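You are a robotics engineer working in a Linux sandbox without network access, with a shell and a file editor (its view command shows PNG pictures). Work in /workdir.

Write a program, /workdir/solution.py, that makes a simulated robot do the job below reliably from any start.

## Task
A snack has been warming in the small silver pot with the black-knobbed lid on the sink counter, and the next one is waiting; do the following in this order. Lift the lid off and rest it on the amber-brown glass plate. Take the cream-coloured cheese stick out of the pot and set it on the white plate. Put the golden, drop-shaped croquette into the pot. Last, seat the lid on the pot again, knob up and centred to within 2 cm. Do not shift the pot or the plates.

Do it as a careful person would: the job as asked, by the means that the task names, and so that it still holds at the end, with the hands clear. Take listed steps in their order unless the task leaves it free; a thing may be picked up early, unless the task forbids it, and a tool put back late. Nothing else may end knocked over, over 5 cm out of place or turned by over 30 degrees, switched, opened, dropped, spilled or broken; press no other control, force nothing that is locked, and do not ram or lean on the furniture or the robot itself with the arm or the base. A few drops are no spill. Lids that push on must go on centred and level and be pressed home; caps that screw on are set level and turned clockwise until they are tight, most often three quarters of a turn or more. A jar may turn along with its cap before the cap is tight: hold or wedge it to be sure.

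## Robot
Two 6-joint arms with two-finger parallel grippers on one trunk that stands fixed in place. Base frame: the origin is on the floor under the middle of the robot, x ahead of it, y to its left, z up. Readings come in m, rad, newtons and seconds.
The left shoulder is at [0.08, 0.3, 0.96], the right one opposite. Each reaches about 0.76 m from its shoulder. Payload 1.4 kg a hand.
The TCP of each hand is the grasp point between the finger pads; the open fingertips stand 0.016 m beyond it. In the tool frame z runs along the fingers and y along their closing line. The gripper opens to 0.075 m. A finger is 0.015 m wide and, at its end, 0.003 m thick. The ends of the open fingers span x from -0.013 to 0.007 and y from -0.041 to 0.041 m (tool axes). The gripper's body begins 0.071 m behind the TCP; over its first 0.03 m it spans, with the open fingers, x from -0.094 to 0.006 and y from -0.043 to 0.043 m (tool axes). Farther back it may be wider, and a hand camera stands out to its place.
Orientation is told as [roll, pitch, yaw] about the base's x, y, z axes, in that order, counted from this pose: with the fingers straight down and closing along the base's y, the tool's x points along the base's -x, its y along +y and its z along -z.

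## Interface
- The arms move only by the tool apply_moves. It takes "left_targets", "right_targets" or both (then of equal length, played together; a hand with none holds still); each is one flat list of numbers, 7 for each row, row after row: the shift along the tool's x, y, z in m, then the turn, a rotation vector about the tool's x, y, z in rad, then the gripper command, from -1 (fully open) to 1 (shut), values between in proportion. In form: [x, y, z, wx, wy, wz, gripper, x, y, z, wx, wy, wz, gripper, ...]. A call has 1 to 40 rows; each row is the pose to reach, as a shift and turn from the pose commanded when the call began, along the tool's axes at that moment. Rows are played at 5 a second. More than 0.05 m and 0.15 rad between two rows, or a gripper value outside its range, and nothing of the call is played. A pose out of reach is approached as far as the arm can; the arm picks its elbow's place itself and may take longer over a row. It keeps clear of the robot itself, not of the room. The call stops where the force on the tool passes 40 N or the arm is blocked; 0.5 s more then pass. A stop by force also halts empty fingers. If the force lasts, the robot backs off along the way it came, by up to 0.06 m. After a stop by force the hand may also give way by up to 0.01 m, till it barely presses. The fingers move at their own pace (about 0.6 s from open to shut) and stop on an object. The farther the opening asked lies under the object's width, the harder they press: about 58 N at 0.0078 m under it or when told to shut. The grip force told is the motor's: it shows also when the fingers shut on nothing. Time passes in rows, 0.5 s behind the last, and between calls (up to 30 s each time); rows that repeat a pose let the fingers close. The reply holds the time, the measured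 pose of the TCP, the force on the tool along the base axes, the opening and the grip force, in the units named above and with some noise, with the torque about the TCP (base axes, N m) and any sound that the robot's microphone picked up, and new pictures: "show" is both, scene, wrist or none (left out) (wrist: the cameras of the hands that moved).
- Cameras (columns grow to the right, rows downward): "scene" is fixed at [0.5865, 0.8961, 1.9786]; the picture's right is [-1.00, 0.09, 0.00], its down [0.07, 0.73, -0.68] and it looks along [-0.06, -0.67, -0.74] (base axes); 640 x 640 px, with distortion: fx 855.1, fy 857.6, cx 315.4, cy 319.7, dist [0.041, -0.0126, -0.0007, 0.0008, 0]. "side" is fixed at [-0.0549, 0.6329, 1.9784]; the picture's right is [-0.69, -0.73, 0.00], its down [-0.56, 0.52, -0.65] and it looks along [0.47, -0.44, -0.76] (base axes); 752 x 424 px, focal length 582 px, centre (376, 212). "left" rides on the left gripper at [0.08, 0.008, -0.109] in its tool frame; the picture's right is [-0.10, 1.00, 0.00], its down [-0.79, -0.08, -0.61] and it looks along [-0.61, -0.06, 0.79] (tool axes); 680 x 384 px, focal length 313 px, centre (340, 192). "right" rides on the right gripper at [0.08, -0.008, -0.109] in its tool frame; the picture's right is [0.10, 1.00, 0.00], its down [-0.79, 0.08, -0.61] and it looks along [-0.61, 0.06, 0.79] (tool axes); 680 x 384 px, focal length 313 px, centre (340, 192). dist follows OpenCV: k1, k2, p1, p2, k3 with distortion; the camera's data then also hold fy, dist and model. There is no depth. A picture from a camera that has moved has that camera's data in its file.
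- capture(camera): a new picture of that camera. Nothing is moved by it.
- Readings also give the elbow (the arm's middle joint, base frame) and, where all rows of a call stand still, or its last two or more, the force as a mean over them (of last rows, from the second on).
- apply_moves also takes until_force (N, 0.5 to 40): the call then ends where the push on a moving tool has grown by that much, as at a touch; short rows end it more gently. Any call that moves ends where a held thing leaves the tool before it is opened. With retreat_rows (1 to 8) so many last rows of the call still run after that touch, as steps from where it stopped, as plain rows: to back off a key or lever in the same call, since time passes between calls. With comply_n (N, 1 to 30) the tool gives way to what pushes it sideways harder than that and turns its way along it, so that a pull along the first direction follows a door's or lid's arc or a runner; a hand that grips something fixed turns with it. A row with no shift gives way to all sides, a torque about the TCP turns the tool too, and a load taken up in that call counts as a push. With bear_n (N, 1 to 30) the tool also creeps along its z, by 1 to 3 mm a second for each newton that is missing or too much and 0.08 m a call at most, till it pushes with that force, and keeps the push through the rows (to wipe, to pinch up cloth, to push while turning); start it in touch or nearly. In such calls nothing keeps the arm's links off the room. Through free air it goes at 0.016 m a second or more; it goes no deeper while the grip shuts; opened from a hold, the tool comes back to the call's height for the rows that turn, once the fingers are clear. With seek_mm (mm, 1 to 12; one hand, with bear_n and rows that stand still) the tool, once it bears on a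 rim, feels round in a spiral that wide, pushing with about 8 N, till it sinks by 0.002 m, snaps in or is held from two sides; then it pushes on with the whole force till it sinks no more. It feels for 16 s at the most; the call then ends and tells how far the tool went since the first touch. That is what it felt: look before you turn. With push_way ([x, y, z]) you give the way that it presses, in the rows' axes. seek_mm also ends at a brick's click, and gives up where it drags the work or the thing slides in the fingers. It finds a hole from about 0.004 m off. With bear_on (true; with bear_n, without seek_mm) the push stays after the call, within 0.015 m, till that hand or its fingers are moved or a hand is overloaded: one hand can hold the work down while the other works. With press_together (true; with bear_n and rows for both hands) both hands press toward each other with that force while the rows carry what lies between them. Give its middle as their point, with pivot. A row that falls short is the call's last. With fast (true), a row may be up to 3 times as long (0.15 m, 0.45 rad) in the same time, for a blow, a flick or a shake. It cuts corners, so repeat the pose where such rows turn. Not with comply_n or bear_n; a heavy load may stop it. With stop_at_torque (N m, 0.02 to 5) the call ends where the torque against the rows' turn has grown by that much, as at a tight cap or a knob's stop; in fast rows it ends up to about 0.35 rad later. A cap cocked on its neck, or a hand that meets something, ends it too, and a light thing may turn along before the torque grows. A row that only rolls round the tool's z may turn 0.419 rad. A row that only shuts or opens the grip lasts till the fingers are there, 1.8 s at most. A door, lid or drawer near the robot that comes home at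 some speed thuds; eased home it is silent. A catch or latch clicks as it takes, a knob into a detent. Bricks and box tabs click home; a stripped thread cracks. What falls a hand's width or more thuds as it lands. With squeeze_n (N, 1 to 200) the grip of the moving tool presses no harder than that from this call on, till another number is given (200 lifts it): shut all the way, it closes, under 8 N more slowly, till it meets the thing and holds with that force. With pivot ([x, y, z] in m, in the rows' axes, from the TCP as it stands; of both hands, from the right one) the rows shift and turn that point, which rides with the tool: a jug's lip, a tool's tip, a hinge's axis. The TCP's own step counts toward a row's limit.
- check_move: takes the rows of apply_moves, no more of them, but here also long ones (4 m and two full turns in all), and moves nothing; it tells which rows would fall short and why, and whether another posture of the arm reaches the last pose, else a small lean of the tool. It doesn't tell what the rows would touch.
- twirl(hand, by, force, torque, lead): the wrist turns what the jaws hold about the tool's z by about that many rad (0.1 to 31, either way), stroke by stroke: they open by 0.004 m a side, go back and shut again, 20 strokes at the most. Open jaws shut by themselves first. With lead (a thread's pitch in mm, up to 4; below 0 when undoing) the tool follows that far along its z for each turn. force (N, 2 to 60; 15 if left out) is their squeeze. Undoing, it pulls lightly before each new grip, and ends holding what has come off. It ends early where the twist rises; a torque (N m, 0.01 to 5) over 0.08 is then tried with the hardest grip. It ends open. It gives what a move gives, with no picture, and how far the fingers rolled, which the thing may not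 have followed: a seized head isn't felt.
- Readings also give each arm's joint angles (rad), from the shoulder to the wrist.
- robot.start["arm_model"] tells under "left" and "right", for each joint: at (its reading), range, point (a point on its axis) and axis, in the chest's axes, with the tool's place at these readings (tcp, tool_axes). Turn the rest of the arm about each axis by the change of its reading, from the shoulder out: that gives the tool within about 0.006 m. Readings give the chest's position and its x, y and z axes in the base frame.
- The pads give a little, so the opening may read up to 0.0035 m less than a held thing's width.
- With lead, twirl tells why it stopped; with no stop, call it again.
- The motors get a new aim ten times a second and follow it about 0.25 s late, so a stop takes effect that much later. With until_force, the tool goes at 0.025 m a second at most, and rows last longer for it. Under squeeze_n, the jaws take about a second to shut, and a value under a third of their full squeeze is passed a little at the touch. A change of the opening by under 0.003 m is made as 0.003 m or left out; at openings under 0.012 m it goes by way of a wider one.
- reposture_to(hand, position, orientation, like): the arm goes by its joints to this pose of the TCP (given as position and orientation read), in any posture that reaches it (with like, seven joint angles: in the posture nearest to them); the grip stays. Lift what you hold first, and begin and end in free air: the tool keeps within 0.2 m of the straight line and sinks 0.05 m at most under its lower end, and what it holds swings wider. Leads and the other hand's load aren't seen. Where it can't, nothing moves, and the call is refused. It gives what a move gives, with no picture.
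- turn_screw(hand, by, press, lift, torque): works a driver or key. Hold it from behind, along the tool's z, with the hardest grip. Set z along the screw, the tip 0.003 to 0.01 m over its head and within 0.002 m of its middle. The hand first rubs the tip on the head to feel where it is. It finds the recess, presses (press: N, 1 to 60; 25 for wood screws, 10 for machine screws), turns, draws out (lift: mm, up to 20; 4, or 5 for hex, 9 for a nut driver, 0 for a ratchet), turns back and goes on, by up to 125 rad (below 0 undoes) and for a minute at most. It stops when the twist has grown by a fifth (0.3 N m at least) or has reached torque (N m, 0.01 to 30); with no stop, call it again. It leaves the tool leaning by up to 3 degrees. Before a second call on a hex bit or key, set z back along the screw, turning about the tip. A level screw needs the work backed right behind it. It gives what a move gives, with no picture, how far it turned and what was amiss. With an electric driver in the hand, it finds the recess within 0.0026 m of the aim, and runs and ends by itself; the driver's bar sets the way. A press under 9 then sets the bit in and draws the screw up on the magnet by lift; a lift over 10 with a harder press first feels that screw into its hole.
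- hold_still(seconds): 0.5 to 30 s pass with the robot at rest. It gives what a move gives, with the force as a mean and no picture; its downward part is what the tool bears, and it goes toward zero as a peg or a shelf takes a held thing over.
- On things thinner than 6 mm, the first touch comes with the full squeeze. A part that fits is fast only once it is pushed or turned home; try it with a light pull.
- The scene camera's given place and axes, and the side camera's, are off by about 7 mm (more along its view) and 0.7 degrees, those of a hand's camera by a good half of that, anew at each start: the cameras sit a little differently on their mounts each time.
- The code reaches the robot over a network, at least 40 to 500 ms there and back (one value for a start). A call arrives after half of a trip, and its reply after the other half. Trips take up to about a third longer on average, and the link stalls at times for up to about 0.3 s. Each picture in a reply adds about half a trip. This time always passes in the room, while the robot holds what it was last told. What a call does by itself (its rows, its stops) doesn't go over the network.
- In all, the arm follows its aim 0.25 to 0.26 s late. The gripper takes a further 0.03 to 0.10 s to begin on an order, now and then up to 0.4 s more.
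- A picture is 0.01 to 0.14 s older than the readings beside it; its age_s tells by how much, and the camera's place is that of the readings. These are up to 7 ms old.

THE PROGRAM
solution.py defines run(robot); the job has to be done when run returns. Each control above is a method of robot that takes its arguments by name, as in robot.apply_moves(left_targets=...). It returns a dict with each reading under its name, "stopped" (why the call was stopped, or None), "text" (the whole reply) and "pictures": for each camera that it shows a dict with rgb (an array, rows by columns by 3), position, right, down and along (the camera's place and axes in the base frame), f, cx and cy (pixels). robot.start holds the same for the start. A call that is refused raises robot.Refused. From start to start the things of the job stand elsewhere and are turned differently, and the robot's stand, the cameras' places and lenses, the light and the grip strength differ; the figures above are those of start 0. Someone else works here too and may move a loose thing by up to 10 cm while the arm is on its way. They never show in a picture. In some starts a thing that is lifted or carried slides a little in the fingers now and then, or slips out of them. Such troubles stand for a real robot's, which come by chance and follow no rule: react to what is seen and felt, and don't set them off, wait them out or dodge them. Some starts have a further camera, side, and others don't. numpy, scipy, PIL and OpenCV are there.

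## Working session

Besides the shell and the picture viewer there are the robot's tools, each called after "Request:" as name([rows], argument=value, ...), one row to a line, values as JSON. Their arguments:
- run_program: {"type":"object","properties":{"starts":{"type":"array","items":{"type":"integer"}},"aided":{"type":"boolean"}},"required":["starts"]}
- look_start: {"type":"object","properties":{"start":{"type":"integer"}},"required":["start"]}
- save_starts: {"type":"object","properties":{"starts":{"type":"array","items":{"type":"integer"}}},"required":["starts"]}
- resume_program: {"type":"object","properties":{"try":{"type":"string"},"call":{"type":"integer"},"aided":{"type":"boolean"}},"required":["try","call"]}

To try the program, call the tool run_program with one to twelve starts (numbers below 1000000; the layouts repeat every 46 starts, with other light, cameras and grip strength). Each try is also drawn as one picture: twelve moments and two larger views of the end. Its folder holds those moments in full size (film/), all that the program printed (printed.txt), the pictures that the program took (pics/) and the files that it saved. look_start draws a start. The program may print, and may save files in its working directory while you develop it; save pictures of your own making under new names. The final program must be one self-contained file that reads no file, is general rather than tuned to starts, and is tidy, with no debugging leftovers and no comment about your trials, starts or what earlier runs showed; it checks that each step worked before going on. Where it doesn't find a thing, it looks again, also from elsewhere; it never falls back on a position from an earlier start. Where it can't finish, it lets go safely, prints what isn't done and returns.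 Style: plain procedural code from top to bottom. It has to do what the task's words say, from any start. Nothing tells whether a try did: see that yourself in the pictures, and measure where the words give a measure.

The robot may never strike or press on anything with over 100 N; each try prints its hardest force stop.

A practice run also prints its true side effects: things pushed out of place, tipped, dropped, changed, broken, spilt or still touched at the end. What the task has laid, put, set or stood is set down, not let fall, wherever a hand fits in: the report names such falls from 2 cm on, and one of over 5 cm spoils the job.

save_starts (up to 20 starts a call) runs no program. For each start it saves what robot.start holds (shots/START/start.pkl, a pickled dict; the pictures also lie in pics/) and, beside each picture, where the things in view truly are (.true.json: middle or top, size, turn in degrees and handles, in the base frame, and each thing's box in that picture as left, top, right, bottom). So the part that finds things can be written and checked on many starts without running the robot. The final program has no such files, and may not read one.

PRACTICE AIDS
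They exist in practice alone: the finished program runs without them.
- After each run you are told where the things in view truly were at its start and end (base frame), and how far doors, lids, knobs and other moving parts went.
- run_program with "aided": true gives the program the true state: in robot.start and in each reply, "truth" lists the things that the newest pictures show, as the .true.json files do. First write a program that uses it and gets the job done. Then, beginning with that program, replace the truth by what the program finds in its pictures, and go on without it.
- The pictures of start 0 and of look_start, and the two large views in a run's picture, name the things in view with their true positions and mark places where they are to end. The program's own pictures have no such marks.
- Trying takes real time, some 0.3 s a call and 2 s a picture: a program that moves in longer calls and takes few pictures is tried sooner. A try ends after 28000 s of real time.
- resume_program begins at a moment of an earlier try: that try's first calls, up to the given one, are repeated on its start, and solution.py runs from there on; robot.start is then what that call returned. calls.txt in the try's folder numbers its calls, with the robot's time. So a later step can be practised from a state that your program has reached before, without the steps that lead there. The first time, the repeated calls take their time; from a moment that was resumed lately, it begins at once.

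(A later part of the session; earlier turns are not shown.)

```bash
cd /workdir && cat src/60_looking.py; cat src/dev.py
```

```text
# ----------------------------------------------------------------------------------------------- looking

def mount_error(arm, view):
    """Where the open fingertips appear against where they should: the camera sits off by the opposite."""
    if arm.gap > OPEN - 0.001 and sum(found.score > 0.7 for found in arm.mounts) < 3:
        tips = [part(cloud, 70, "black", DARKER, (-11.5, 99)) for cloud in finger_edges(0.076, [16.8, 8, -9, -20])]
        arm.mounts.append(find(view, tips, np.zeros(3), (0.012, 0.012), [np.eye(3)], np.full(3, 0.002)))
    best = max([0.55] + [found.score for found in arm.mounts])
    return np.median([found.centre for found in arm.mounts if found.score > best - 0.1] or [np.zeros(3)], axis=0)


def hand_view(job, arm):
    """A new picture of the hand's camera, placed where that truly is, with the fingers left out."""
    view = new_view(job.robot.capture(camera=arm.side)["pictures"][arm.side])
    axes = view.axes.T @ arm.lens_axes
    arm.reading = view.origin - axes @ arm.lens_origin, axes
    view.origin, view.axes = arm.lens_origin, arm.lens_axes
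    view.origin = arm.lens_origin - mount_error(arm, view)
    fingers = finger_edges(arm.gap, np.array([17, -9])) + finger_edges(arm.gap, np.array([-9, -60]))
    body = np.column_stack(combinations([0.006, -0.094], [-0.065, 0.065], [-0.059, -0.1]))
    view = without(view, silhouette(view, fingers + [body]))
    position, axes = true_pose(arm)
    view.origin, view.axes = position + axes @ view.origin, view.axes @ axes.T
    return view


def fixed_views(job):
    return {name: new_view(job.robot.capture(camera=name)["pictures"][name])
            for name in ("scene", "side") if name in job.robot.start["pictures"]}


def learn_twist(arm, view, found, height, earlier):
    """Refine the hand's twist by a sighting of a level thing of known height, and correct that sighting.

    An earlier sighting of the same thing from another distance has to lie on the same line.
    """
    position, axes = true_pose(arm)
    pivot = position + axes @ TWIST_PIVOT
    found.sway = np.cross(axes.T, found.centre - pivot).T
    aside = unit(np.cross(UP, found.centre - pivot))
    clues = [(found.sway[2], height - found.centre[2], 0.012 * length(found.centre - pivot)),
             (np.cross(axes.T, UP) @ aside, -found.axes[:, 2] @ aside, 0.015)]
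    if earlier:
        clues.append((aside @ (found.sway - earlier.sway), aside @ (earlier.centre - found.centre), 0.002))
    change, doubt = np.zeros(3), arm.twist_doubt + np.radians(0.15) ** 2 * np.eye(3)
    for slope, miss, noise in clues:
        variance = slope @ doubt @ slope + noise ** 2
        if (miss - slope @ change) ** 2 < 9 * variance:
            gain = doubt @ slope / variance
            change, doubt = change + gain * (miss - slope @ change), doubt - np.outer(gain, gain) * variance
    arm.twist, arm.twist_doubt, correction = arm.twist + change, doubt, turn(axes @ change)
    found.centre, found.axes = pivot + correction @ (found.centre - pivot), np.eye(3)
    view.origin, view.axes = pivot + correction @ (view.origin - pivot), view.axes @ correction.T


def note_handles(view, pot, centre):
    """Add this view's evidence on how the pot is turned: its handles are darker than what is beside them."""
    headings = np.linspace(0, np.pi, 45, endpoint=False)
    bars = np.vstack([HANDLE * [x, y, 1] for x in (1, -1) for y in (1, -1)])
    pixels = project(view, centre + bars @ turn(np.outer(-headings, UP)))
    radius = 0.009 * view.focal[0] / length(centre - view.origin)
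    light = view.image[..., 0].copy()
    ridges = cv2.morphologyEx(light, cv2.MORPH_BLACKHAT, np.ones((2 * int(radius) + 1,) * 2, np.uint8))
    pot.handle_votes = pot.handle_votes + np.minimum(sample(ridges * view.free, pixels), 0.7).mean(1)
    pot.heading = headings[pot.handle_votes.argmax()]


def past_pot_wall(view, pot):
    """The view without the pot's near wall, which hides part of what is inside."""
    wall = silhouette(view, [pot.centre + revolve([(69, 0), (70, 75)])])
    return without(view, wall & (1 - silhouette(view, [pot.centre + revolve([(66, 76), (70, 100)])])), 1)


def in_pot(job, point):
    pot = job.things.pot
    return pot.centre is not None and length((point - pot.centre)[:2]) < 0.062 and point[2] < pot.centre[2] + pot.brim


def under_lid(job, target):
    return length((job.things.lid.centre - target.centre)[:2]) < 0.09


def seek(job, view, thing, near, spread, ways):
    """The best fit of the thing around a place, allowing for what the pot hides of a snack, and the lid of the pot."""
    lid, pot = job.things.lid, job.things.pot
    if thing.snack and in_pot(job, near):
        view = past_pot_wall(view, pot)
    if thing is pot and under_lid(job, pot):
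        view = without(view, silhouette(view, [lid.centre + lid.parts[0].cloud @ lid.axes.T]))
    return find(view, thing.parts, near, spread, ways, thing.slack)


def remeasure(job, view, thing):
    """Correct the thing's pose if the view shows it close to where it is expected. Returns whether it does."""
    found = seek(job, view, thing, thing.centre, (0.025, 0.012), [thing.axes])
    if found.score < GOOD or length(found.centre - thing.centre) > 0.016:
        return False
    thing.centre, thing.axes = found.centre, found.axes if thing.grips else thing.axes
    return True


def seek_widely(job, view, thing, near, radius, depth):
    """The best fit within a radius, in all the ways in which the thing may have come to rest."""
    things, fits = job.things, []
    for ways in [thing.upright] + thing.fallen * thing.handled:
        height = COUNTER + 0.005 - (thing.skin @ ways[0][2]).min() if thing.handled else thing.height
        fits.append(find(view, thing.parts, np.append(near[:2], height), (radius, depth), ways, thing.slack))
    if things.lid.handled and length(near[:2] - things.pot.centre[:2]) < radius + 0.05:
        if thing is things.lid:
            fits.append(seek(job, view, thing, things.pot.centre + 0.075 * UP, (0.07, depth), thing.upright + thing.fallen[0]))
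        if thing is things.stick:
            for ways, height in ((thing.upright, 0.0415), (thing.fallen[0], 0.02), (stances(45, 30), 0.04)):
                fits.append(seek(job, view, thing, things.pot.centre + height * UP, (0.04, 0.01), ways))
    return best_of(fits)


def note(job, view, thing, found):
    """Take a fit as the thing's pose. Until the lid is lifted, it also tells where the pot and the stick are."""
    thing.centre, thing.axes, thing.lost = found.centre, found.axes, False
    things = job.things
    if thing is things.lid and not thing.handled:
        for hidden in (things.pot, things.stick):
            hidden.centre, hidden.lost = found.centre + (hidden.height - thing.height) * UP, False
    if thing is things.pot or thing is things.lid and not thing.handled:
        note_handles(view, things.pot, things.pot.centre)


def lookouts(job):
    """Pictures of the counter: first from the fixed cameras, then from each hand in several directions."""
    for arm in job.arms:
        park(job, arm)
    yield list(fixed_views(job).values()), 0.015
    for heading in (-0.45, 0.45, 0.0, 1.1):
        for arm in job.arms:
            if not arm.load:
                point = arm.base * [1, 1, 0] + 0.52 * level(heading * np.sign(arm.base[1])) + COUNTER * UP
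                arm.opening = OPEN
                travel(job, arm, *viewpoint(job, arm, point, 0.42, 0.7))
                view = hand_view(job, arm)
                park(job, arm)
                yield [view], 0.05


def locate(job, things):
    """Find out roughly where those of the things are whose place isn't known."""
    sought = [thing for thing in things if thing.lost]
    scores = {thing.name: LIKELY for thing in sought}
    for views, depth in lookouts(job) if sought else ():
        for thing in sought:
            for view in views:
                near, radius = (thing.centre, 0.3) if thing.handled else ((0.45, 0.0), 0.8)
                found = seek_widely(job, view, thing, near, radius, depth)
                found.score *= 0.6 ** sum(length((found.centre - place)[:2]) < 0.04 for place in thing.missed_at)
                if found.score > scores[thing.name] and length(found.centre - nearest_arm(job, found).base) < 0.85:
                    scores[thing.name] = found.score
                    note(job, view, thing, found)
        sought = [thing for thing in sought if scores[thing.name] < SURE]
        if not sought:
            return
    for thing in sought:
        if thing.lost:
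            thing.missed_at.clear()
            raise RuntimeError(f"the {thing.name} is nowhere to be seen")


def sight(job, arm, thing, ways):
    """Measure the thing with the hand's camera: where it is expected, else farther around. Returns the view and fit."""
    view = hand_view(job, arm)
    depth = 0.02 if thing.grips else 0.05
    found = seek(job, view, thing, thing.centre, (0.05, depth), ways)
    if found.score < SURE:
        other = seek_widely(job, view, thing, thing.centre, 0.14, depth)
        found = other if other.score > found.score + 0.05 else found
    half_hidden = thing.snack and in_pot(job, thing.centre) and length(found.centre - thing.centre) < 0.02
    if found.score < (LIKELY if half_hidden else GOOD):
        thing.lost = True
        thing.missed_at.append(thing.centre)
        raise RuntimeError(f"the {thing.name} is not where it was expected")
    return view, found


def inspect(job, arm, thing):
    """Bring the hand's camera close to a resting thing and measure it; a plate or the pot from far and from near."""
    arm.opening, earlier = OPEN, None
    swerve = (0, 0.45, -0.45)[len(thing.missed_at) % 3]
    distances = [0.27] if thing.grips else [0.4, 0.22]
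    for _ in range(4):
        expected = thing.centre
        slope = 0.85 if swerve or thing.snack and in_pot(job, expected) else 0.62
        travel(job, arm, *viewpoint(job, arm, expected + thing.skin[:, 2].mean() * UP, distances[0], slope, swerve))
        view, found = sight(job, arm, thing, [thing.axes] if thing.handled else thing.upright)
        if not thing.grips:
            learn_twist(arm, view, found, thing.height, earlier)
        if thing.handled:
            found.centre[2] = max(found.centre[2], COUNTER - (thing.skin @ found.axes[2]).min())
        else:
            found.centre[2] = thing.height
        note(job, view, thing, found)
        earlier = found
        if length((thing.centre - expected)[:2]) < 0.05 or len(distances) > 1:
            distances.pop(0)
        if not distances:
            break
    return view


def shows_gold(view, pot):
    """The croquette is too dim inside the pot for its outline to be traced, but its colour shows."""
    opening = silhouette(view, [pot.centre + revolve([(60, 75)])]) * view.free > 0
    return opening.any() and colour_match(view.image[opening], "shaded gold").mean() > 0.01


def watch(job, arm, target, offsets, radius):
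    """Where the cameras that stand still see the target, past the working hand. Each may be given a known offset."""
    views = {**fixed_views(job), **{other.side: hand_view(job, other) for other in job.arms if other is not arm}}
    position, axes = true_pose(arm)
    clouds = [hand_spheres(arm, OPEN)[0]] + ([load_skin(arm.load)] if arm.load else [])
    sightings = {}
    for name in views if offsets is None else offsets:
        view = views[name]
        view.origin = view.origin + (0 if offsets is None else offsets[name])
        view = without(view, silhouette(view, [position + cloud @ axes.T for cloud in clouds]))
        found = seek(job, view, target, target.centre, (radius, 0.04 if offsets is None else 0.005), target.upright)
        if found.score > (SURE if offsets is None else GOOD):
            sightings[name] = found
    return sightings




# ================= development wrapper (never in the final file)
import pickle as _pk, traceback as _tb, sys as _sys, time as _time
np.set_printoptions(linewidth=220, precision=4, suppress=True)
_D = Record(lines=[], pics=[], finds=[], truth={}, job=None, calls=0)
def _log(*a): _D.lines.append(' '.join(str(x) for x in a))
def _who():
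    f = _sys._getframe(2); n = []
    while f and f.f_code.co_name != 'run':
        if f.f_code.co_name[0] not in '_<' and f.f_code.co_name not in ('play', 'follow', 'wrapped', 'hand_view'): n.append(f.f_code.co_name)
        f = f.f_back
    return '/'.join(n[::-1][-3:])
def _truth(r):
    T = {}
    for t in r.get('truth') or []:
        n = t['name']
        if n == 'lid': continue
        if n == 'side plate': n = 'amber' if max(t['size']) > 0.17 else 'white'
        T[{'small pot': 'pot', 'small pot lid': 'lid', 'curd cheese stick': 'stick', 'chicken croquette': 'croquette'}.get(n, n)] = t
    for n, t in T.items():
        o = _D.truth.get(n)
        if n in ('pot', 'lid', 'stick', 'croquette', 'amber', 'white') and (o is None or length(np.subtract(o['centre'], t['centre'])) > 0.0009 or abs(o['tilt'] - t['tilt']) > 0):
            _log('      TRUE', n, t['centre'], 'tilt', t['tilt'], 'yaw', t['yaw'], t.get('handles', ''))
    _D.truth.update(T); return T
class _Robot:
    def __init__(s, r): s.r = r; s.start = dict(r.start); s.Refused = r.Refused; _truth(r.start); s.start.pop('truth', None)
    def capture(s, camera):
        r = s.r.capture(camera=camera); _D.calls += 1; _log(f'#{_D.calls} pic{len(_D.pics)}', camera, _who()); T = _truth(r)
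        arm = [a for a in (_D.job.arms if _D.job else []) if a.side == camera]
        _D.pics.append(dict(camera=camera, pic=r['pictures'][camera], truth=dict(_D.truth), shown=list(T), who=_who(), arm=_pk.loads(_pk.dumps({k: v for k, v in vars(arm[0]).items() if k != 'load'})) if arm else None))
        r['pictures'][camera]['_n'] = len(_D.pics) - 1
        return r
    def apply_moves(s, **k):
        r = s.r.apply_moves(**k); _D.calls += 1; _D.last = r; _truth(r)
        if r['stopped'] or 'out of reach' in r['text'] or 'sound' in r['text'] or 'heard' in r['text']:
            _log('   !!', r['stopped'], [l for l in r['text'].split('\n') if not l.startswith(('left_', 'right_', 'chest', 'time_s')) and 'joints allow' not in l])
        return r
    def __getattr__(s, n): return getattr(s.r, n)
_play, _find, _run, _new_view, _plan_grasp, _learn = play, find, run, new_view, plan_grasp, learn_twist
def new_view(p):
    v = _new_view(p); v.n = p.get('_n', -1); return v
def play(job, arm, positions, axes, **o):
    _D.job = job
    try: _play(job, arm, positions, axes, **o)
    finally:
        r = _D.last; p, R = true_pose(arm)
        _log(f"#{_D.calls} t={r['time_s']:.0f}", arm.side[0], _who(), len(positions), 'at', p, 'pitch %.0f' % np.degrees(np.arccos(-R[2, 2])), 'miss', (1000 * (arm.reading[0] - arm.goal[0])).round(1),
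             'lead', (1000 * (arm.command[0] - arm.goal[0])).round(1), 'F', r[arm.side + '_ft_force'], 'gap', arm.gap, r[arm.side + '_gripper_force'])
def find(view, parts, near, spread, axes, lean):
    if _time.process_time() > 240: raise SystemError('CPU guard')
    t = _time.process_time(); f = _find(view, parts, near, spread, axes, lean); f.axis = f.axes[:, 2]
    n = [k for k, th in vars(_D.job.things).items() if any(p is parts[0] for p in th.parts)] or ['fingers' if parts[0].colour == 'black' else 'other']; n = n[0]; e = ''
    if n in _D.truth:
        e = 'err', (1000 * (f.centre + {'lid': .0175, 'pot': .0375, 'croquette': .01, 'stick': 0}.get(n, -.0105) * f.axis - _D.truth[n]['centre'])).round(1)
    _log(f'    find{len(_D.finds)} pic{view.n}', _D.pics[view.n]['camera'], n, '%.2f/%.2f' % (f.score, f.shown), f.centre, 'axis', np.round(f.axis, 2), *(['yaw %.0f' % ((np.degrees(np.arctan2(f.axes[1, 0], f.axes[0, 0])) + 45) % 90 - 45)] if n == 'stick' else []), 'r%.2f' % spread[0], *e, '%.1fs' % (_time.process_time() - t))
    _D.finds.append(dict(pic=view.n, name=n, origin=view.origin, cam_axes=view.axes, free=np.packbits(view.free > .5), near=near.copy(), spread=spread, axes=axes, lean=lean, found=_pk.loads(_pk.dumps(f)), pot=None if _D.job.things.pot.centre is None else _D.job.things.pot.centre.copy(), who=_who()))
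    return f
def plan_grasp(job, arms, thing, target, *a):
    t = _time.process_time(); g = _plan_grasp(job, arms, thing, target, *a)
    if not g: return _log('    plan', thing.name, '->', target.name, 'NONE', a, '%.1fs' % (_time.process_time() - t))
    _log('    plan', thing.name, '->', target.name, g.arm.side, 'cost %.1f pitch %.0f grip %.3f' % (g.cost, np.degrees(np.arccos(-g.axes[2, 2])), g.grip_at), 'handles %.0f' % np.degrees(job.things.pot.heading), '%.1fs' % (_time.process_time() - t)); return g
def learn_twist(arm, *a):
    _learn(arm, *a); _log('    twist', arm.side, np.degrees(arm.twist).round(1))
_gold = shows_gold
def shows_gold(view, pot):
    o = silhouette(view, [pot.centre + revolve([(60, 75)])]) * view.free > 0; _log('    gold share %.3f' % colour_match(view.image[o], 'shaded gold').mean()); return _gold(view, pot)
def run(robot):
    global print
    _print = print
    def print(*a): _log('SAY', *a); _print(*a)
    try: _run(_Robot(robot)); _log('END cpu %.0f' % _time.process_time(), 't', _D.last['time_s'])
    except Exception: _log(_tb.format_exc()); _print(_tb.format_exc()[-400:])
    finally:
        open('log.txt', 'w').write('\n'.join(_D.lines) + '\n')
        for p in _D.pics: p['pic'] = dict(p['pic'], rgb=cv2.imencode('.png', p['pic']['rgb'])[1])
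        _pk.dump(dict(pics=_D.pics, finds=_D.finds), open('log.pkl', 'wb'))
```

```bash
cd /workdir && cat src/70_task.py
```

```text
# -------------------------------------------------------------------------------------------------- task

ATTEMPTS = 8


def follow_load(arm):
    """Keep the held thing's pose up with the hand."""
    position, axes = true_pose(arm)
    arm.load.thing.centre, arm.load.thing.axes = position + axes @ arm.load.centre, axes @ arm.load.axes


def holds(arm, thing):
    return 0.6 * thing.width < arm.gap < 1.6 * thing.width


def still_there(job, arm, thing):
    """Measure the thing once more from just before it; if it barely shows over the pot's rim, go by the pot."""
    view, pot = hand_view(job, arm), job.things.pot
    offset = thing.centre - pot.centre
    by_pot = thing.snack and in_pot(job, thing.centre) and remeasure(job, view, pot)
    thing.centre = pot.centre + offset
    return remeasure(job, view, thing) or by_pot


def approach(job, arm, thing, target):
    """Bring the open fingers just before the thing, starting over if it has been moved meanwhile."""
    for again in range(4):
        before = thing.centre
        inspect(job, arm, thing)
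        unmoved = again and length(thing.centre - before) < 0.01
        grasp = plan_grasp(job, [arm], thing, target)
        if not grasp:
            raise RuntimeError(f"no way to take the {thing.name} to the {target.name}")
        arm.opening = grasp.gap
        travel(job, arm, *reachable_pose(arm, grasp.position - 0.05 * grasp.axes[:, 2], grasp.axes))
        if still_there(job, arm, thing) or unmoved:
            return grasp
    raise RuntimeError(f"the {thing.name} does not stay in its place")


def pick(job, arm, thing, target):
    """Take the thing in a way that suits the target."""
    grasp = approach(job, arm, thing, target)
    position = thing.centre + grasp.grip_at * thing.axes[:, 2] - grasp.axes @ PINCH
    shift_straight(job, arm, position + 0.002 * UP, grasp.axes)
    settle(job, arm, position)
    thing.handled, thing.taken_by = True, arm
    set_opening(job, arm, 0.0, 10, squeeze_n=thing.squeeze)
    if not holds(arm, thing):
        raise RuntimeError(f"the fingers did not close on the {thing.name}")
    arm.load = load_of(thing, *true_pose(arm), arm.gap)
    arm.load.centre[1] = -grasp.grip_at * arm.load.axes[1, 2]
    position, axes = true_pose(arm)
    slide = way_out(job, thing)
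    arm.taken_at = position + slide, axes
    if slide.any():
        shift_straight(job, arm, *reachable_pose(arm, position + slide + 0.004 * UP, axes))
    shift_straight(job, arm, *reachable_pose(arm, position + slide + 0.026 * UP, axes))


def squeezed_parts(load):
    """The held thing's shape; that of a soft snack is flattened to the gap between the fingers."""
    if not load.thing.snack:
        return load.thing.parts
    body, closing = load.thing.parts[0], load.axes[1]
    flatten = np.eye(3) - max(1 - load.gap / np.ptp(body.cloud @ closing), 0) * np.outer(closing, closing)
    return [Record(**{**vars(body), "cloud": body.cloud @ flatten})]


def check_load(job, arm, target):
    """See how the thing lies in the fingers now, since it may have slid, and what shows of the target beneath it."""
    thing = arm.load.thing
    if not holds(arm, thing):
        raise RuntimeError(f"the {thing.name} is no longer held properly")
    view = hand_view(job, arm)
    follow_load(arm)
    found = find(view, squeezed_parts(arm.load), thing.centre, (0.008, 0.02), [thing.axes],
                 np.maximum(thing.slack, [0.12, 0.12, 0]))
    if found.score > LIKELY:
        thing.centre, thing.axes = found.centre, found.axes
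        arm.load = load_of(thing, *true_pose(arm), arm.gap)
    if target.parts:
        view = without(view, silhouette(view, [thing.centre + thing.parts[0].cloud @ thing.axes.T]))
        found = seek(job, view, target, target.centre, (0.008, 0.006), target.upright)
        if found.score > SURE and length(found.centre - target.centre) < 0.012:
            target.centre = found.centre


def follow_target(job, arm, target, offsets):
    """Go after the target if the cameras that stand still see it elsewhere now. Returns whether they do."""
    sightings = watch(job, arm, target, offsets, 0.13).values() if offsets else []
    if not sightings or any(length(found.centre - target.centre) < 0.01 for found in sightings):
        return False
    found = best_of(sightings)
    if found.score > SURE:
        target.centre = found.centre
    return found.score > SURE


def placing_on(job, arm, target):
    placing = plan_placing(job, arm, arm.load, target)
    if placing is None:
        raise RuntimeError(f"no way to set the {arm.load.thing.name} down as it is held")
    return placing


def lower(job, arm, position, axes):
    shift_straight(job, arm, *reachable_pose(arm, position + 0.009 * UP, axes))
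    settle(job, arm, position + 0.001 * UP)


def rub_home(job, arm):
    """Bear lightly on the lid and circle it a little, so that its skirt drops into the pot's rim."""
    position, axes = arm.goal
    rows = np.arange(1, 27)
    radii = np.interp(rows, [0, 3, 14, 20, 24], [0, 0.004, 0.008, 0.008, 0])
    depths = np.interp(rows, [24, 26], [0.005, 0])
    play(job, arm, position + radii[:, None] * level(rows * np.pi / 4) - np.outer(depths, UP),
         np.array([axes] * len(rows)))
    job.things.lid.seatings += 1


def let_go(job, arm):
    """Open the fingers as far as there is room, and take them away."""
    if arm.load:
        follow_load(arm)
    position, axes = true_pose(arm)
    openings = np.linspace(max(arm.opening, min(arm.gap + RELEASE_ROOM, OPEN)), OPEN, 8)
    room = clearance(job, arm, np.array([position] * 8), np.array([axes] * 8), openings, arm.load and arm.load.thing)
    arm.load = None
    set_opening(job, arm, openings[np.minimum.accumulate(room) >= min(room[0], 0.015)].max(), 5)
    withdraw(job, arm)


def place(job, arm, target, offsets):
    """Carry the load over the target, check that both are where they should be, and set it down."""
    for _ in range(3):
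        placing = placing_on(job, arm, target)
        bottom = placing.position[2] + (load_skin(arm.load) @ placing.axes[2]).min()
        lift = max(target.centre[2] + target.brim + 0.015 - bottom, 0.025)
        travel(job, arm, *reachable_pose(arm, placing.position + lift * UP, placing.axes))
        if not follow_target(job, arm, target, offsets):
            break
    check_load(job, arm, target)
    placing = placing_on(job, arm, target)
    travel(job, arm, *reachable_pose(arm, placing.position + lift * UP, placing.axes))
    lower(job, arm, placing.position, placing.axes)
    if arm.load.thing is job.things.lid and target is job.things.pot:
        rub_home(job, arm)
    let_go(job, arm)


def rests_on(job, thing, target):
    away, tilt = length((thing.centre - target.centre)[:2]), angle_between(thing.axes[:, 2], UP)
    bottom = thing.centre[2] + (thing.skin @ thing.axes[2]).min()
    if not thing.handled or thing.lost or bottom > target.centre[2] + target.brim + 0.008:
        return False
    if thing.snack:
        return away < 0.055
    if target is not job.things.pot:
        return away < 0.03 and tilt < 0.2
    return away < 0.012 and tilt < (0.03 if thing.seatings < 3 else 0.12)


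def take_turn(job, arm):
    """Only one hand is over the counter at a time."""
    for other in job.arms:
        if other is not arm:
            park(job, other)
    return arm


def check_outcome(job, arm, thing):
    """Look where the thing has come to rest after it left the hand."""
    pot = job.things.pot
    near_pot = length((thing.centre - pot.centre)[:2]) < 0.12
    if thing is job.things.croquette and near_pot and shows_gold(inspect(job, arm, pot), pot):
        thing.centre, thing.lost = pot.centre + 0.022 * UP, False
    else:
        view = inspect(job, arm, thing)
        if under_lid(job, pot):
            found = seek(job, view, pot, pot.centre, (0.04, 0.012), pot.upright)
            if found.score > GOOD:
                pot.centre = found.centre
    thing.unchecked = False


def move_thing(job, thing, target):
    """One attempt to bring the thing to the target or to a stopover; it ends with a look at the result."""
    pot = job.things.pot
    locate(job, [target, thing])
    if thing.unchecked:
        check_outcome(job, take_turn(job, thing.taken_by), thing)
        if rests_on(job, thing, target):
            return
    # The hands measure a little differently, so a target that the lid hides is left to the hand that saw it before.
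    hidden = thing.handled and under_lid(job, target)
    arm, target = (thing.taken_by, target) if hidden else plan_route(job, thing, target)
    take_turn(job, arm)
    offsets = {}
    if target.parts and not hidden:
        inspect(job, arm, target)
        offsets = {name: target.centre - seen.centre for name, seen in watch(job, arm, target, None, 0.05).items()}
    if target is not pot and not under_lid(job, pot) and length(thing.centre - pot.centre) < 0.17:
        inspect(job, arm, pot)
    pick(job, arm, thing, target)
    place(job, arm, target, offsets)
    check_outcome(job, arm, thing)


def recover(job, thing):
    """After a setback: put back what is still held, and get the hand clear."""
    thing.unchecked = thing.handled
    for arm in job.arms:
        if arm.load:
            set_opening(job, arm, 0.0, 6)
        if arm.load and holds(arm, thing):
            position, axes = arm.taken_at
            travel(job, arm, *reachable_pose(arm, position + 0.02 * UP, axes))
            lower(job, arm, position, axes)
        elif arm.load:
            follow_load(arm)
            thing.centre[2], arm.load = min(thing.centre[2], COUNTER + 0.04), None
        if not arm.parked:
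            let_go(job, arm)


def do_step(job, thing, target):
    """Try until the thing is seen to rest on the target. Returns whether it does."""
    for _ in range(ATTEMPTS):
        try:
            move_thing(job, thing, target)
            if rests_on(job, thing, target):
                return True
            print(f"The {thing.name} has to be taken once more to get to its place.")
        except (RuntimeError, job.robot.Refused) as setback:
            print(f"Setback: {setback}.")
            for _ in range(3):
                try:
                    recover(job, thing)
                    break
                except (RuntimeError, job.robot.Refused) as setback:
                    print(f"Setback: {setback}.")
    return False


def run(robot):
    job = Record(robot=robot, things=new_things(), arms=[new_arm(robot.start, side) for side in ("left", "right")])
    things = job.things
    steps = [(things.lid, things.amber), (things.stick, things.white), (things.croquette, things.pot),
             (things.lid, things.pot)]
    try:
        for arm in job.arms:
            raise_over_counter(job, arm)
        locate(job, [things.lid, things.amber, things.white, things.croquette])
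        while steps and do_step(job, *steps[0]):
            steps.pop(0)
        for arm in job.arms:
            park(job, arm)
    except (RuntimeError, robot.Refused) as setback:
        print(f"Stopped: {setback}.")
    for thing, target in steps:
        print(f"Not done: the {thing.name} to the {target.name}.")
    if not steps:
        print("Done.")
```

```bash
cd /workdir && rm -f src/devdrop.py && ./build.sh && cat t_finds.py lib.py pics.py sec.sh summ.py; ls runs | tail -20
```

```text
1330 solution.py
# t_finds.py PATTERN [redo]: summary of logged finds against truth by (who, name, camera kind)
from pics import *
from multiprocessing import Pool
import collections
OFF={'lid':.0175,'pot':.038,'croquette':.01,'stick':-.0005,'amber':-.010,'white':-.011}
redo=len(sys.argv)>2
def one(r):
    D=loadrun(r.split('/')[1]); out=[]; things=new_things()
    for i,f in enumerate(D['finds']):
        p=D['pics'][f['pic']]
        if f['name'] not in OFF or f['name'] not in p['truth'] or len(f['axes'])>4: continue
        who=f['who'].split('/'); w=[x for x in who if x not in('seek','find')][-1]
        if w in('seek_widely',): continue
        T=np.array(p['truth'][f['name']]['centre']); g=f['found']; t=0
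        if length((f['near']-T)[:2])>f['spread'][0]+.012: continue
        if redo:
            t=time.process_time(); th=getattr(things,f['name']); g=find(view_of(D,f),th.parts,f['near'],f['spread'],f['axes'],f['lean']); t=time.process_time()-t
        e=1000*(g.centre+OFF[f['name']]*g.axes[:,2]-T)
        out.append((r.split('/')[1],i,w,f['name'],'hand' if p['arm'] else 'fixed',g.score,g.shown,e,f['found'].score,t))
    return out
if __name__=='__main__':
    with Pool(2) as P: R=sum(P.map(one,sorted(glob.glob('runs/'+sys.argv[1])),1),[])
    G=collections.defaultdict(list)
    for r in R: G[r[2:5]].append(r)
    for k in sorted(G):
        s=np.array([r[5] for r in G[k]]); print(k,len(s),'score pct',np.percentile(s,[0,10,50]).round(2),'t %.2f'%np.mean([r[9] for r in G[k]]),'| low:',' '.join(f'{r[0][9:]}:f{r[1]}:{r[5]:.2f}/{r[6]:.1f}/{length(r[7]):.0f}' for r in G[k] if r[5]<.5 and k[0]!='watch')[:400], '| wrong:',' '.join(f'{r[0][9:]}:f{r[1]}:{r[5]:.2f}/{length(r[7]):.0f}' for r in G[k] if r[5]>.4 and length(r[7][:2])>28)[:300])
    if redo: print('better',sum(r[5]>r[8]+.08 for r in R),'worse',[(r[0],r[1]) for r in R if r[5]<r[8]-.08])
import glob as _g
for _f in sorted(_g.glob('/workdir/src/[0-9]*.py')): exec(compile(open(_f).read(),_f,'exec'))
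import pickle,glob,time,sys
from PIL import Image
from mont import mont
np.set_printoptions(linewidth=200,precision=3,suppress=True)
def gam(im,g=0.6): return (255*(im/255.)**g).astype(np.uint8)
def crop(rgb,view,parts,fits,centre,rad,size=260,text='',flip=False):
    mid=project(view,centre); s=rad/length(centre-view.origin)*view.focal[0]; z=size/2/s
    M=np.array([[z,0,size/2-z*mid[0]],[0,z,size/2-z*mid[1]]]); g=gam(rgb); g[view.free<.5,2]=130
    im=cv2.warpAffine(g,M,(size,size),flags=cv2.INTER_CUBIC)
    for f,c in zip(fits,[(0,255,0),(255,0,0),(0,200,255)]):
        for p,P,N in outlines(view,parts,f.centre,f.axes):
            for u in project(view,f.centre+P): cv2.circle(im,tuple(int(np.clip(round(x),-999,9999)) for x in M@[*u,1]),1,c,-1)
    if flip: im=im[::-1,::-1].copy()
    for i,t in enumerate(text.split('\n')): cv2.putText(im,t,(2,14+15*i),0,.45,(0,0,0),3); cv2.putText(im,t,(2,14+15*i),0,.45,(255,255,0),1)
    return im
def show(ims,cols,name='a'): Image.fromarray(mont(ims,cols)).save(f'/workdir/view/{name}.png')
from lib import *
def loadrun(r):
    D=pickle.load(open(glob.glob(f'runs/{r}')[0]+'/log.pkl','rb'))
    for p in D['pics']: p['pic']['rgb']=cv2.imdecode(p['pic']['rgb'],1)
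    return D
def view_of(D,f):
    v=new_view(D['pics'][f['pic']]['pic']); v.origin,v.axes=f['origin'],f['cam_axes']; v.free=np.float32(np.unpackbits(f['free'])[:v.free.size].reshape(v.free.shape)); return v
if __name__=='__main__':
    ims=[]
    for a in sys.argv[1:]:
        if '_' in a: D=loadrun(a); continue
        if a[0]=='f':
            f=D['finds'][int(a[1:])]; th=getattr(new_things(),f['name']); p=D['pics'][f['pic']]
            ims.append(crop(p['pic']['rgb'],view_of(D,f),th.parts,[f['found']],f['found'].centre,.075 if f['name'] in('stick','croquette') else .125,400,f"{a} {f['name']} {f['found'].score:.2f}",p['camera'] in('left','right'))); continue
        p=D['pics'][int(a)]; im=gam(p['pic']['rgb'],.7)
        if p['camera'] in('left','right'): im=im[::-1,::-1].copy()
        cv2.putText(im,a+' '+p['camera'],(4,18),0,.6,(255,255,0),2); ims.append(im)
    show(ims,min(len(ims),3 if ims[0].shape[1]>500 else 5))
#!/bin/bash
# sec.sh RUN 'from-regex' 'to-regex' : compact log section incl. settle
awk -v a="$2" -v b="$3" '$0~a{f=1} f&&$0~b{exit} f' runs/$1/log.txt | grep -v -e '^#[0-9]* pic' -e ' scene \| side ' -e fingers -e twist -e inspect/travel | sed -e 's/\[ */[/g' -e 's/  */ /g' -e 's/place\///;s/move_thing\///;s/ lead \[0. 0. 0.\]//;s/ [0-9.]*s$//;s/ F \[[^]]*\]//' | cut -c1-160
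import sys,glob,re,numpy as np
for d in sorted(glob.glob('runs/'+sys.argv[1]),key=lambda d:(d[:8],int(d.split('start')[1].split('_')[0]))):
    try: L=open(d+'/log.txt').read().split('\n')
    except: continue
    H={}; jumps=[]; held=False; last=''
    for l in L:
        if l.startswith('#') and ' t=' in l: last=l.split()[3]
        m=re.match(r'\s+TRUE (\w+) (\[.*?\]) tilt (\d+)',l)
        if m:
            n,c=m[1],np.array(eval(m[2])); 
            if n in H and np.linalg.norm(c-H[n][-1][0])>.012 and abs(c[2]-H[n][-1][0][2])<.002: jumps.append('%s %.0fmm @%s'%(n,1000*np.linalg.norm(c-H[n][-1][0]),last))
            H.setdefault(n,[]).append((c,int(m[3])))
    f=lambda a,b:1000*np.linalg.norm((H[a][-1][0]-H[b][-1][0])[:2])
    sh=lambda a:1000*np.linalg.norm(H[a][-1][0]-H[a][0][0])
    print(d[5:].ljust(13),'lid %2.0f t%d|stick %2.0f t%2d|croq %2.0f t%3d z%.3f|shift %2.0f %2.0f %2.0f'%(f('lid','pot'),H['lid'][-1][1],f('stick','white'),H['stick'][-1][1],f('croquette','pot'),H['croquette'][-1][1],H['croquette'][-1][0][2],sh('pot'),sh('amber'),sh('white')),
      'set',sum('SAY Setback' in l for l in L),'again',sum('once more' in l for l in L),[l for l in L if l.startswith('END')],jumps or '')
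018_start47
018_start48
018_start50
018_start52
018_start53
018_start55
018_start59
018_start64
019_start19
019_start32
019_start47
019_start48
019_start51
019_start54
019_start56
019_start58
019_start60
019_start77
019_start79
019_start96
```

```bash
cd /workdir && grep -n -E "SAY|find.*stick|TRUE stick|plan " runs/019_start60/log.txt | cut -c1-200 | head -80
```

```text
20:    plan lid -> amber plate right cost 2.0 pitch 44 grip 0.036 handles 0 0.1s
23:      TRUE stick [0.602, -0.214, 0.961] tilt 0 yaw -90.0 
43:    plan lid -> amber plate right cost 2.1 pitch 48 grip 0.036 handles 0 0.1s
78:    plan cheese stick -> white plate NONE ((7, 14),) 0.8s
79:    plan cheese stick -> counter right cost 1.0 pitch 44 grip 0.018 handles 0 0.3s
93:    find31 pic16 right stick 0.66/0.76 [ 0.6001 -0.21    0.9613] axis [ 0. -0.  1.] yaw 1 r0.05 err [-1.9  4.   0.3] 0.7s
94:    plan cheese stick -> counter right cost 2.6 pitch 40 grip 0.018 handles 0 0.3s
98:    find33 pic17 right stick 0.82/0.64 [ 0.6013 -0.2091  0.9612] axis [-0. -0.  1.] yaw 1 r0.03 err [-0.7  4.9  0.2] 0.3s
101:      TRUE stick [0.601, -0.214, 0.962] tilt 1 yaw -87.0 
103:      TRUE stick [0.598, -0.214, 0.986] tilt 1 yaw -87.0 
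105:      TRUE stick [0.59, -0.066, 0.981] tilt 1 yaw -67.0 
109:      TRUE stick [0.59, -0.066, 0.977] tilt 1 yaw -67.0 
111:      TRUE stick [0.592, -0.065, 0.961] tilt 2 yaw -67.0 
113:      TRUE stick [0.593, -0.065, 0.961] tilt 1 yaw -67.0 
115:      TRUE stick [0.594, -0.065, 0.961] tilt 1 yaw -67.0 
118:      TRUE stick [0.594, -0.064, 0.961] tilt 0 yaw -67.0 
121:      TRUE stick [0.594, -0.064, 0.961] tilt 1 yaw -67.0 
123:      TRUE stick [0.594, -0.064, 0.96] tilt 0 yaw -67.0 
129:    find36 pic19 right stick 0.83/1.00 [ 0.5915 -0.06    0.961 ] axis [-0.   -0.01  1.  ] yaw 23 r0.05 err [-2.5  4.   1. ] 0.4s
130:SAY The cheese stick has to be taken once more to get to its place.
131:    plan cheese stick -> white plate left cost 1.9 pitch 64 grip 0.018 handles 0 0.9s
153:    find46 pic25 left stick 0.77/1.00 [ 0.5935 -0.0625  0.9622] axis [0.01 0.   1.  ] yaw 25 r0.05 err [-0.5  1.5  2.2] 0.3s
154:    plan cheese stick -> white plate left cost 3.5 pitch 68 grip 0.024 handles 0 0.8s
157:    find47 pic26 left stick 0.90/0.83 [ 0.596  -0.0623  0.9607] axis [0.01 0.01 1.  ] yaw 26 r0.03 err [2.  1.7 0.7] 0.3s
161:      TRUE stick [0.595, -0.061, 0.961] tilt 0 yaw -65.0 
163:      TRUE stick [0.593, -0.06, 0.97] tilt 1 yaw -65.0 
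165:      TRUE stick [0.727, 0.013, 0.998] tilt 9 yaw -49.0 
168:      TRUE stick [0.727, 0.013, 0.999] tilt 9 yaw -49.0 
178:      TRUE stick [0.728, 0.014, 0.994] tilt 9 yaw -49.0 
180:      TRUE stick [0.728, 0.015, 0.978] tilt 7 yaw -48.0 
182:      TRUE stick [0.733, 0.014, 0.975] tilt 8 yaw -48.0 
184:      TRUE stick [0.745, 0.017, 0.967] tilt 12 yaw -54.0 
190:    find55 pic31 left stick 0.30/1.00 [0.7384 0.02   0.9683] axis [-0.13  0.07  0.99] yaw -30 r0.05 err [-6.6  3.   1.3] 0.5s
191:    find56 pic31 left stick 0.31/1.00 [0.742  0.0184 0.9668] axis [-0.  0.  1.] yaw -7 r0.14 err [-3.   1.4 -0.2] 3.0s
192:    find57 pic31 left stick 0.51/0.68 [0.627  0.0687 0.9376] axis [-0.01  1.   -0.01] yaw -5 r0.14 err [-118.    51.7  -29.4] 2.4s
196:    find59 pic32 left stick 0.50/1.00 [0.5543 0.0959 0.9594] axis [-0.01  1.   -0.01] yaw 7 r0.05 err [-190.7   78.9   -7.6] 0.6s
197:    find60 pic32 left stick 0.26/1.00 [0.7537 0.0193 0.9663] axis [-0.   -0.01  1.  ] yaw -26 r0.14 err [ 8.7  2.3 -0.7] 3.3s
198:    find61 pic32 left stick 0.55/1.00 [0.5535 0.0964 0.9601] axis [-0.01  1.   -0.01] yaw 7 r0.14 err [-191.5   79.4   -6.9] 2.4s
202:    find63 pic33 left stick 0.54/1.00 [0.5502 0.1013 0.9614] axis [-0.01  1.   -0.01] yaw 11 r0.05 err [-194.8   84.3   -5.6] 0.6s
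203:    find64 pic33 left stick 0.32/1.00 [0.7298 0.0244 0.9713] axis [0. 0. 1.] yaw 43 r0.14 err [-15.2   7.4   4.3] 3.4s
204:    find65 pic33 left stick 0.50/1.00 [0.5526 0.1008 0.9594] axis [-0.01  1.   -0.01] yaw 7 r0.14 err [-192.4   83.8   -7.6] 2.1s
205:SAY The cheese stick has to be taken once more to get to its place.
206:    plan cheese stick -> white plate NONE ((7, 14),) 2.6s
207:    plan cheese stick -> white plate right cost 8.8 pitch 76 grip -0.018 handles 0 12.1s
229:    find75 pic39 right stick 0.46/1.00 [0.5521 0.0644 0.9565] axis [ 0.  1. -0.] yaw -1 r0.05 err [-192.9   47.4  -10.5] 0.7s
230:    find76 pic39 right stick 0.24/1.00 [0.5451 0.1632 0.9643] axis [0. 0. 1.] yaw 43 r0.14 err [-199.9  146.2   -2.7] 3.5s
231:    find77 pic39 right stick 0.46/1.00 [0.5603 0.0551 0.9349] axis [-0.  1.  0.] yaw 0 r0.14 err [-184.7   38.1  -32.1] 2.8s
232:    plan cheese stick -> white plate right cost 7.8 pitch 68 grip -0.018 handles 0 3.8s
235:    find78 pic40 right stick 0.43/1.00 [0.5378 0.0705 0.951 ] axis [0.01 1.   0.01] yaw -41 r0.03 err [-207.2   53.5  -16. ] 0.4s
239:    find80 pic41 right stick 0.49/1.00 [ 0.5403 -0.0048  0.9621] axis [0.01 1.   0.  ] yaw -1 r0.05 err [-204.7  -21.8   -4.9] 0.7s
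240:    find81 pic41 right stick 0.54/0.90 [0.7312 0.0148 0.9683] axis [-0.01  0.03  1.  ] yaw -0 r0.14 err [-13.8  -2.2   1.3] 3.9s
241:    find82 pic41 right stick 0.43/1.00 [ 0.5416 -0.0051  0.9609] axis [0. 1. 0.] yaw -3 r0.14 err [-203.4  -22.1   -6.1] 2.8s
245:    find84 pic42 right stick 0.57/1.00 [0.7573 0.0165 0.9631] axis [-0.01  0.03  1.  ] yaw 15 r0.05 err [12.3 -0.5 -3.9] 0.3s
246:    plan cheese stick -> white plate NONE () 0.0s
247:SAY Setback: no way to take the cheese stick to the white plate.
254:    find86 pic43 left stick 0.27/1.00 [0.7531 0.0154 0.963 ] axis [-0.01  0.04  1.  ] yaw 20 r0.05 err [ 8.1 -1.6 -4. ] 0.6s
255:    find87 pic43 left stick 0.28/1.00 [ 0.7864 -0.0022  0.9571] axis [0. 0. 1.] yaw -43 r0.14 err [ 41.4 -19.2  -9.9] 3.3s
256:    find88 pic43 left stick 0.46/0.58 [0.6252 0.0748 0.9365] axis [-0.01  1.   -0.01] yaw -2 r0.14 err [-119.8   57.8  -30.5] 2.6s
259:    find89 pic44 left stick 0.50/1.00 [0.62   0.0819 0.9382] axis [-0.01  1.   -0.01] yaw -9 r0.05 err [-125.    64.9  -28.8] 0.7s
260:    find90 pic44 left stick 0.33/1.00 [0.739  0.0233 0.9683] axis [0. 0. 1.] yaw -19 r0.14 err [-6.   6.3  1.3] 4.0s
261:    find91 pic44 left stick 0.51/1.00 [0.6193 0.0882 0.9386] axis [-0.    1.   -0.01] yaw -8 r0.14 err [-125.7   71.2  -28.4] 3.0s
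262:    plan cheese stick -> white plate NONE ((7, 14),) 0.6s
263:    plan cheese stick -> counter left cost 14.5 pitch 52 grip 0.000 handles 0 0.4s
266:    find92 pic45 left stick 0.50/1.00 [0.6226 0.0782 0.9364] axis [-0.01  1.   -0.01] yaw -9 r0.05 err [-122.4   61.2  -30.6] 0.7s
267:    find93 pic45 left stick 0.30/1.00 [0.7433 0.0229 0.967 ] axis [0. 0. 1.] yaw -21 r0.14 err [-1.7  5.9  0. ] 3.9s
268:    find94 pic45 left stick 0.50/1.00 [0.6224 0.0782 0.9365] axis [-0.01  1.   -0.01] yaw -9 r0.14 err [-122.6   61.2  -30.5] 3.0s
269:    plan cheese stick -> counter left cost 16.0 pitch 52 grip 0.000 handles 0 0.4s
272:    find95 pic46 left stick 0.31/0.96 [0.6532 0.0822 0.9413] axis [-0.01  1.   -0.01] yaw 4 r0.03 err [-91.8  65.2 -25.7] 0.5s
275:    find96 pic47 left stick 0.53/1.00 [0.6209 0.0839 0.9371] axis [-0.01  1.   -0.01] yaw -9 r0.05 err [-124.1   66.9  -29.9] 0.7s
276:    find97 pic47 left stick 0.31/1.00 [0.7417 0.0207 0.967 ] axis [0. 0. 1.] yaw -22 r0.14 err [-3.3  3.7  0. ] 3.9s
277:    find98 pic47 left stick 0.53/1.00 [0.6201 0.0841 0.9377] axis [-0.    1.   -0.01] yaw -9 r0.14 err [-124.9   67.1  -29.3] 2.9s
278:    plan cheese stick -> counter left cost 15.4 pitch 52 grip 0.000 handles 0 0.4s
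281:    find99 pic48 left stick 0.19/0.93 [0.6346 0.0865 0.9514] axis [-0.01  1.   -0.03] yaw 24 r0.03 err [-110.4   69.5  -15.6] 0.6s
286:SAY Setback: the fingers did not close on the cheese stick.
291:    find100 pic49 left stick 0.51/1.00 [0.6218 0.0812 0.9361] axis [-0.01  1.   -0.01] yaw -9 r0.05 err [-123.2   64.2  -30.9] 0.7s
292:    find101 pic49 left stick 0.32/1.00 [0.7546 0.0141 0.9642] axis [0. 0. 1.] yaw -20 r0.14 err [ 9.6 -2.9 -2.8] 4.0s
293:    find102 pic49 left stick 0.50/1.00 [0.5492 0.1098 0.9645] axis [-0.01  1.   -0.01] yaw 4 r0.14 err [-195.8   92.8   -2.5] 3.1s
294:    plan cheese stick -> white plate NONE ((7, 14),) 0.6s
295:    plan cheese stick -> counter left cost 16.2 pitch 52 grip 0.000 handles 0 0.4s
298:    find103 pic50 left stick 0.47/1.00 [0.6222 0.0795 0.9359] axis [-0.01  1.   -0.01] yaw -8 r0.05 err [-122.8   62.5  -31.1] 0.7s
```

```bash
cd /workdir && OMP_NUM_THREADS=1 python pics.py 019_start60 f55 f57 f59 f84 f86 f88 f75 f81 f63 f64
```

```text
(no output)
```

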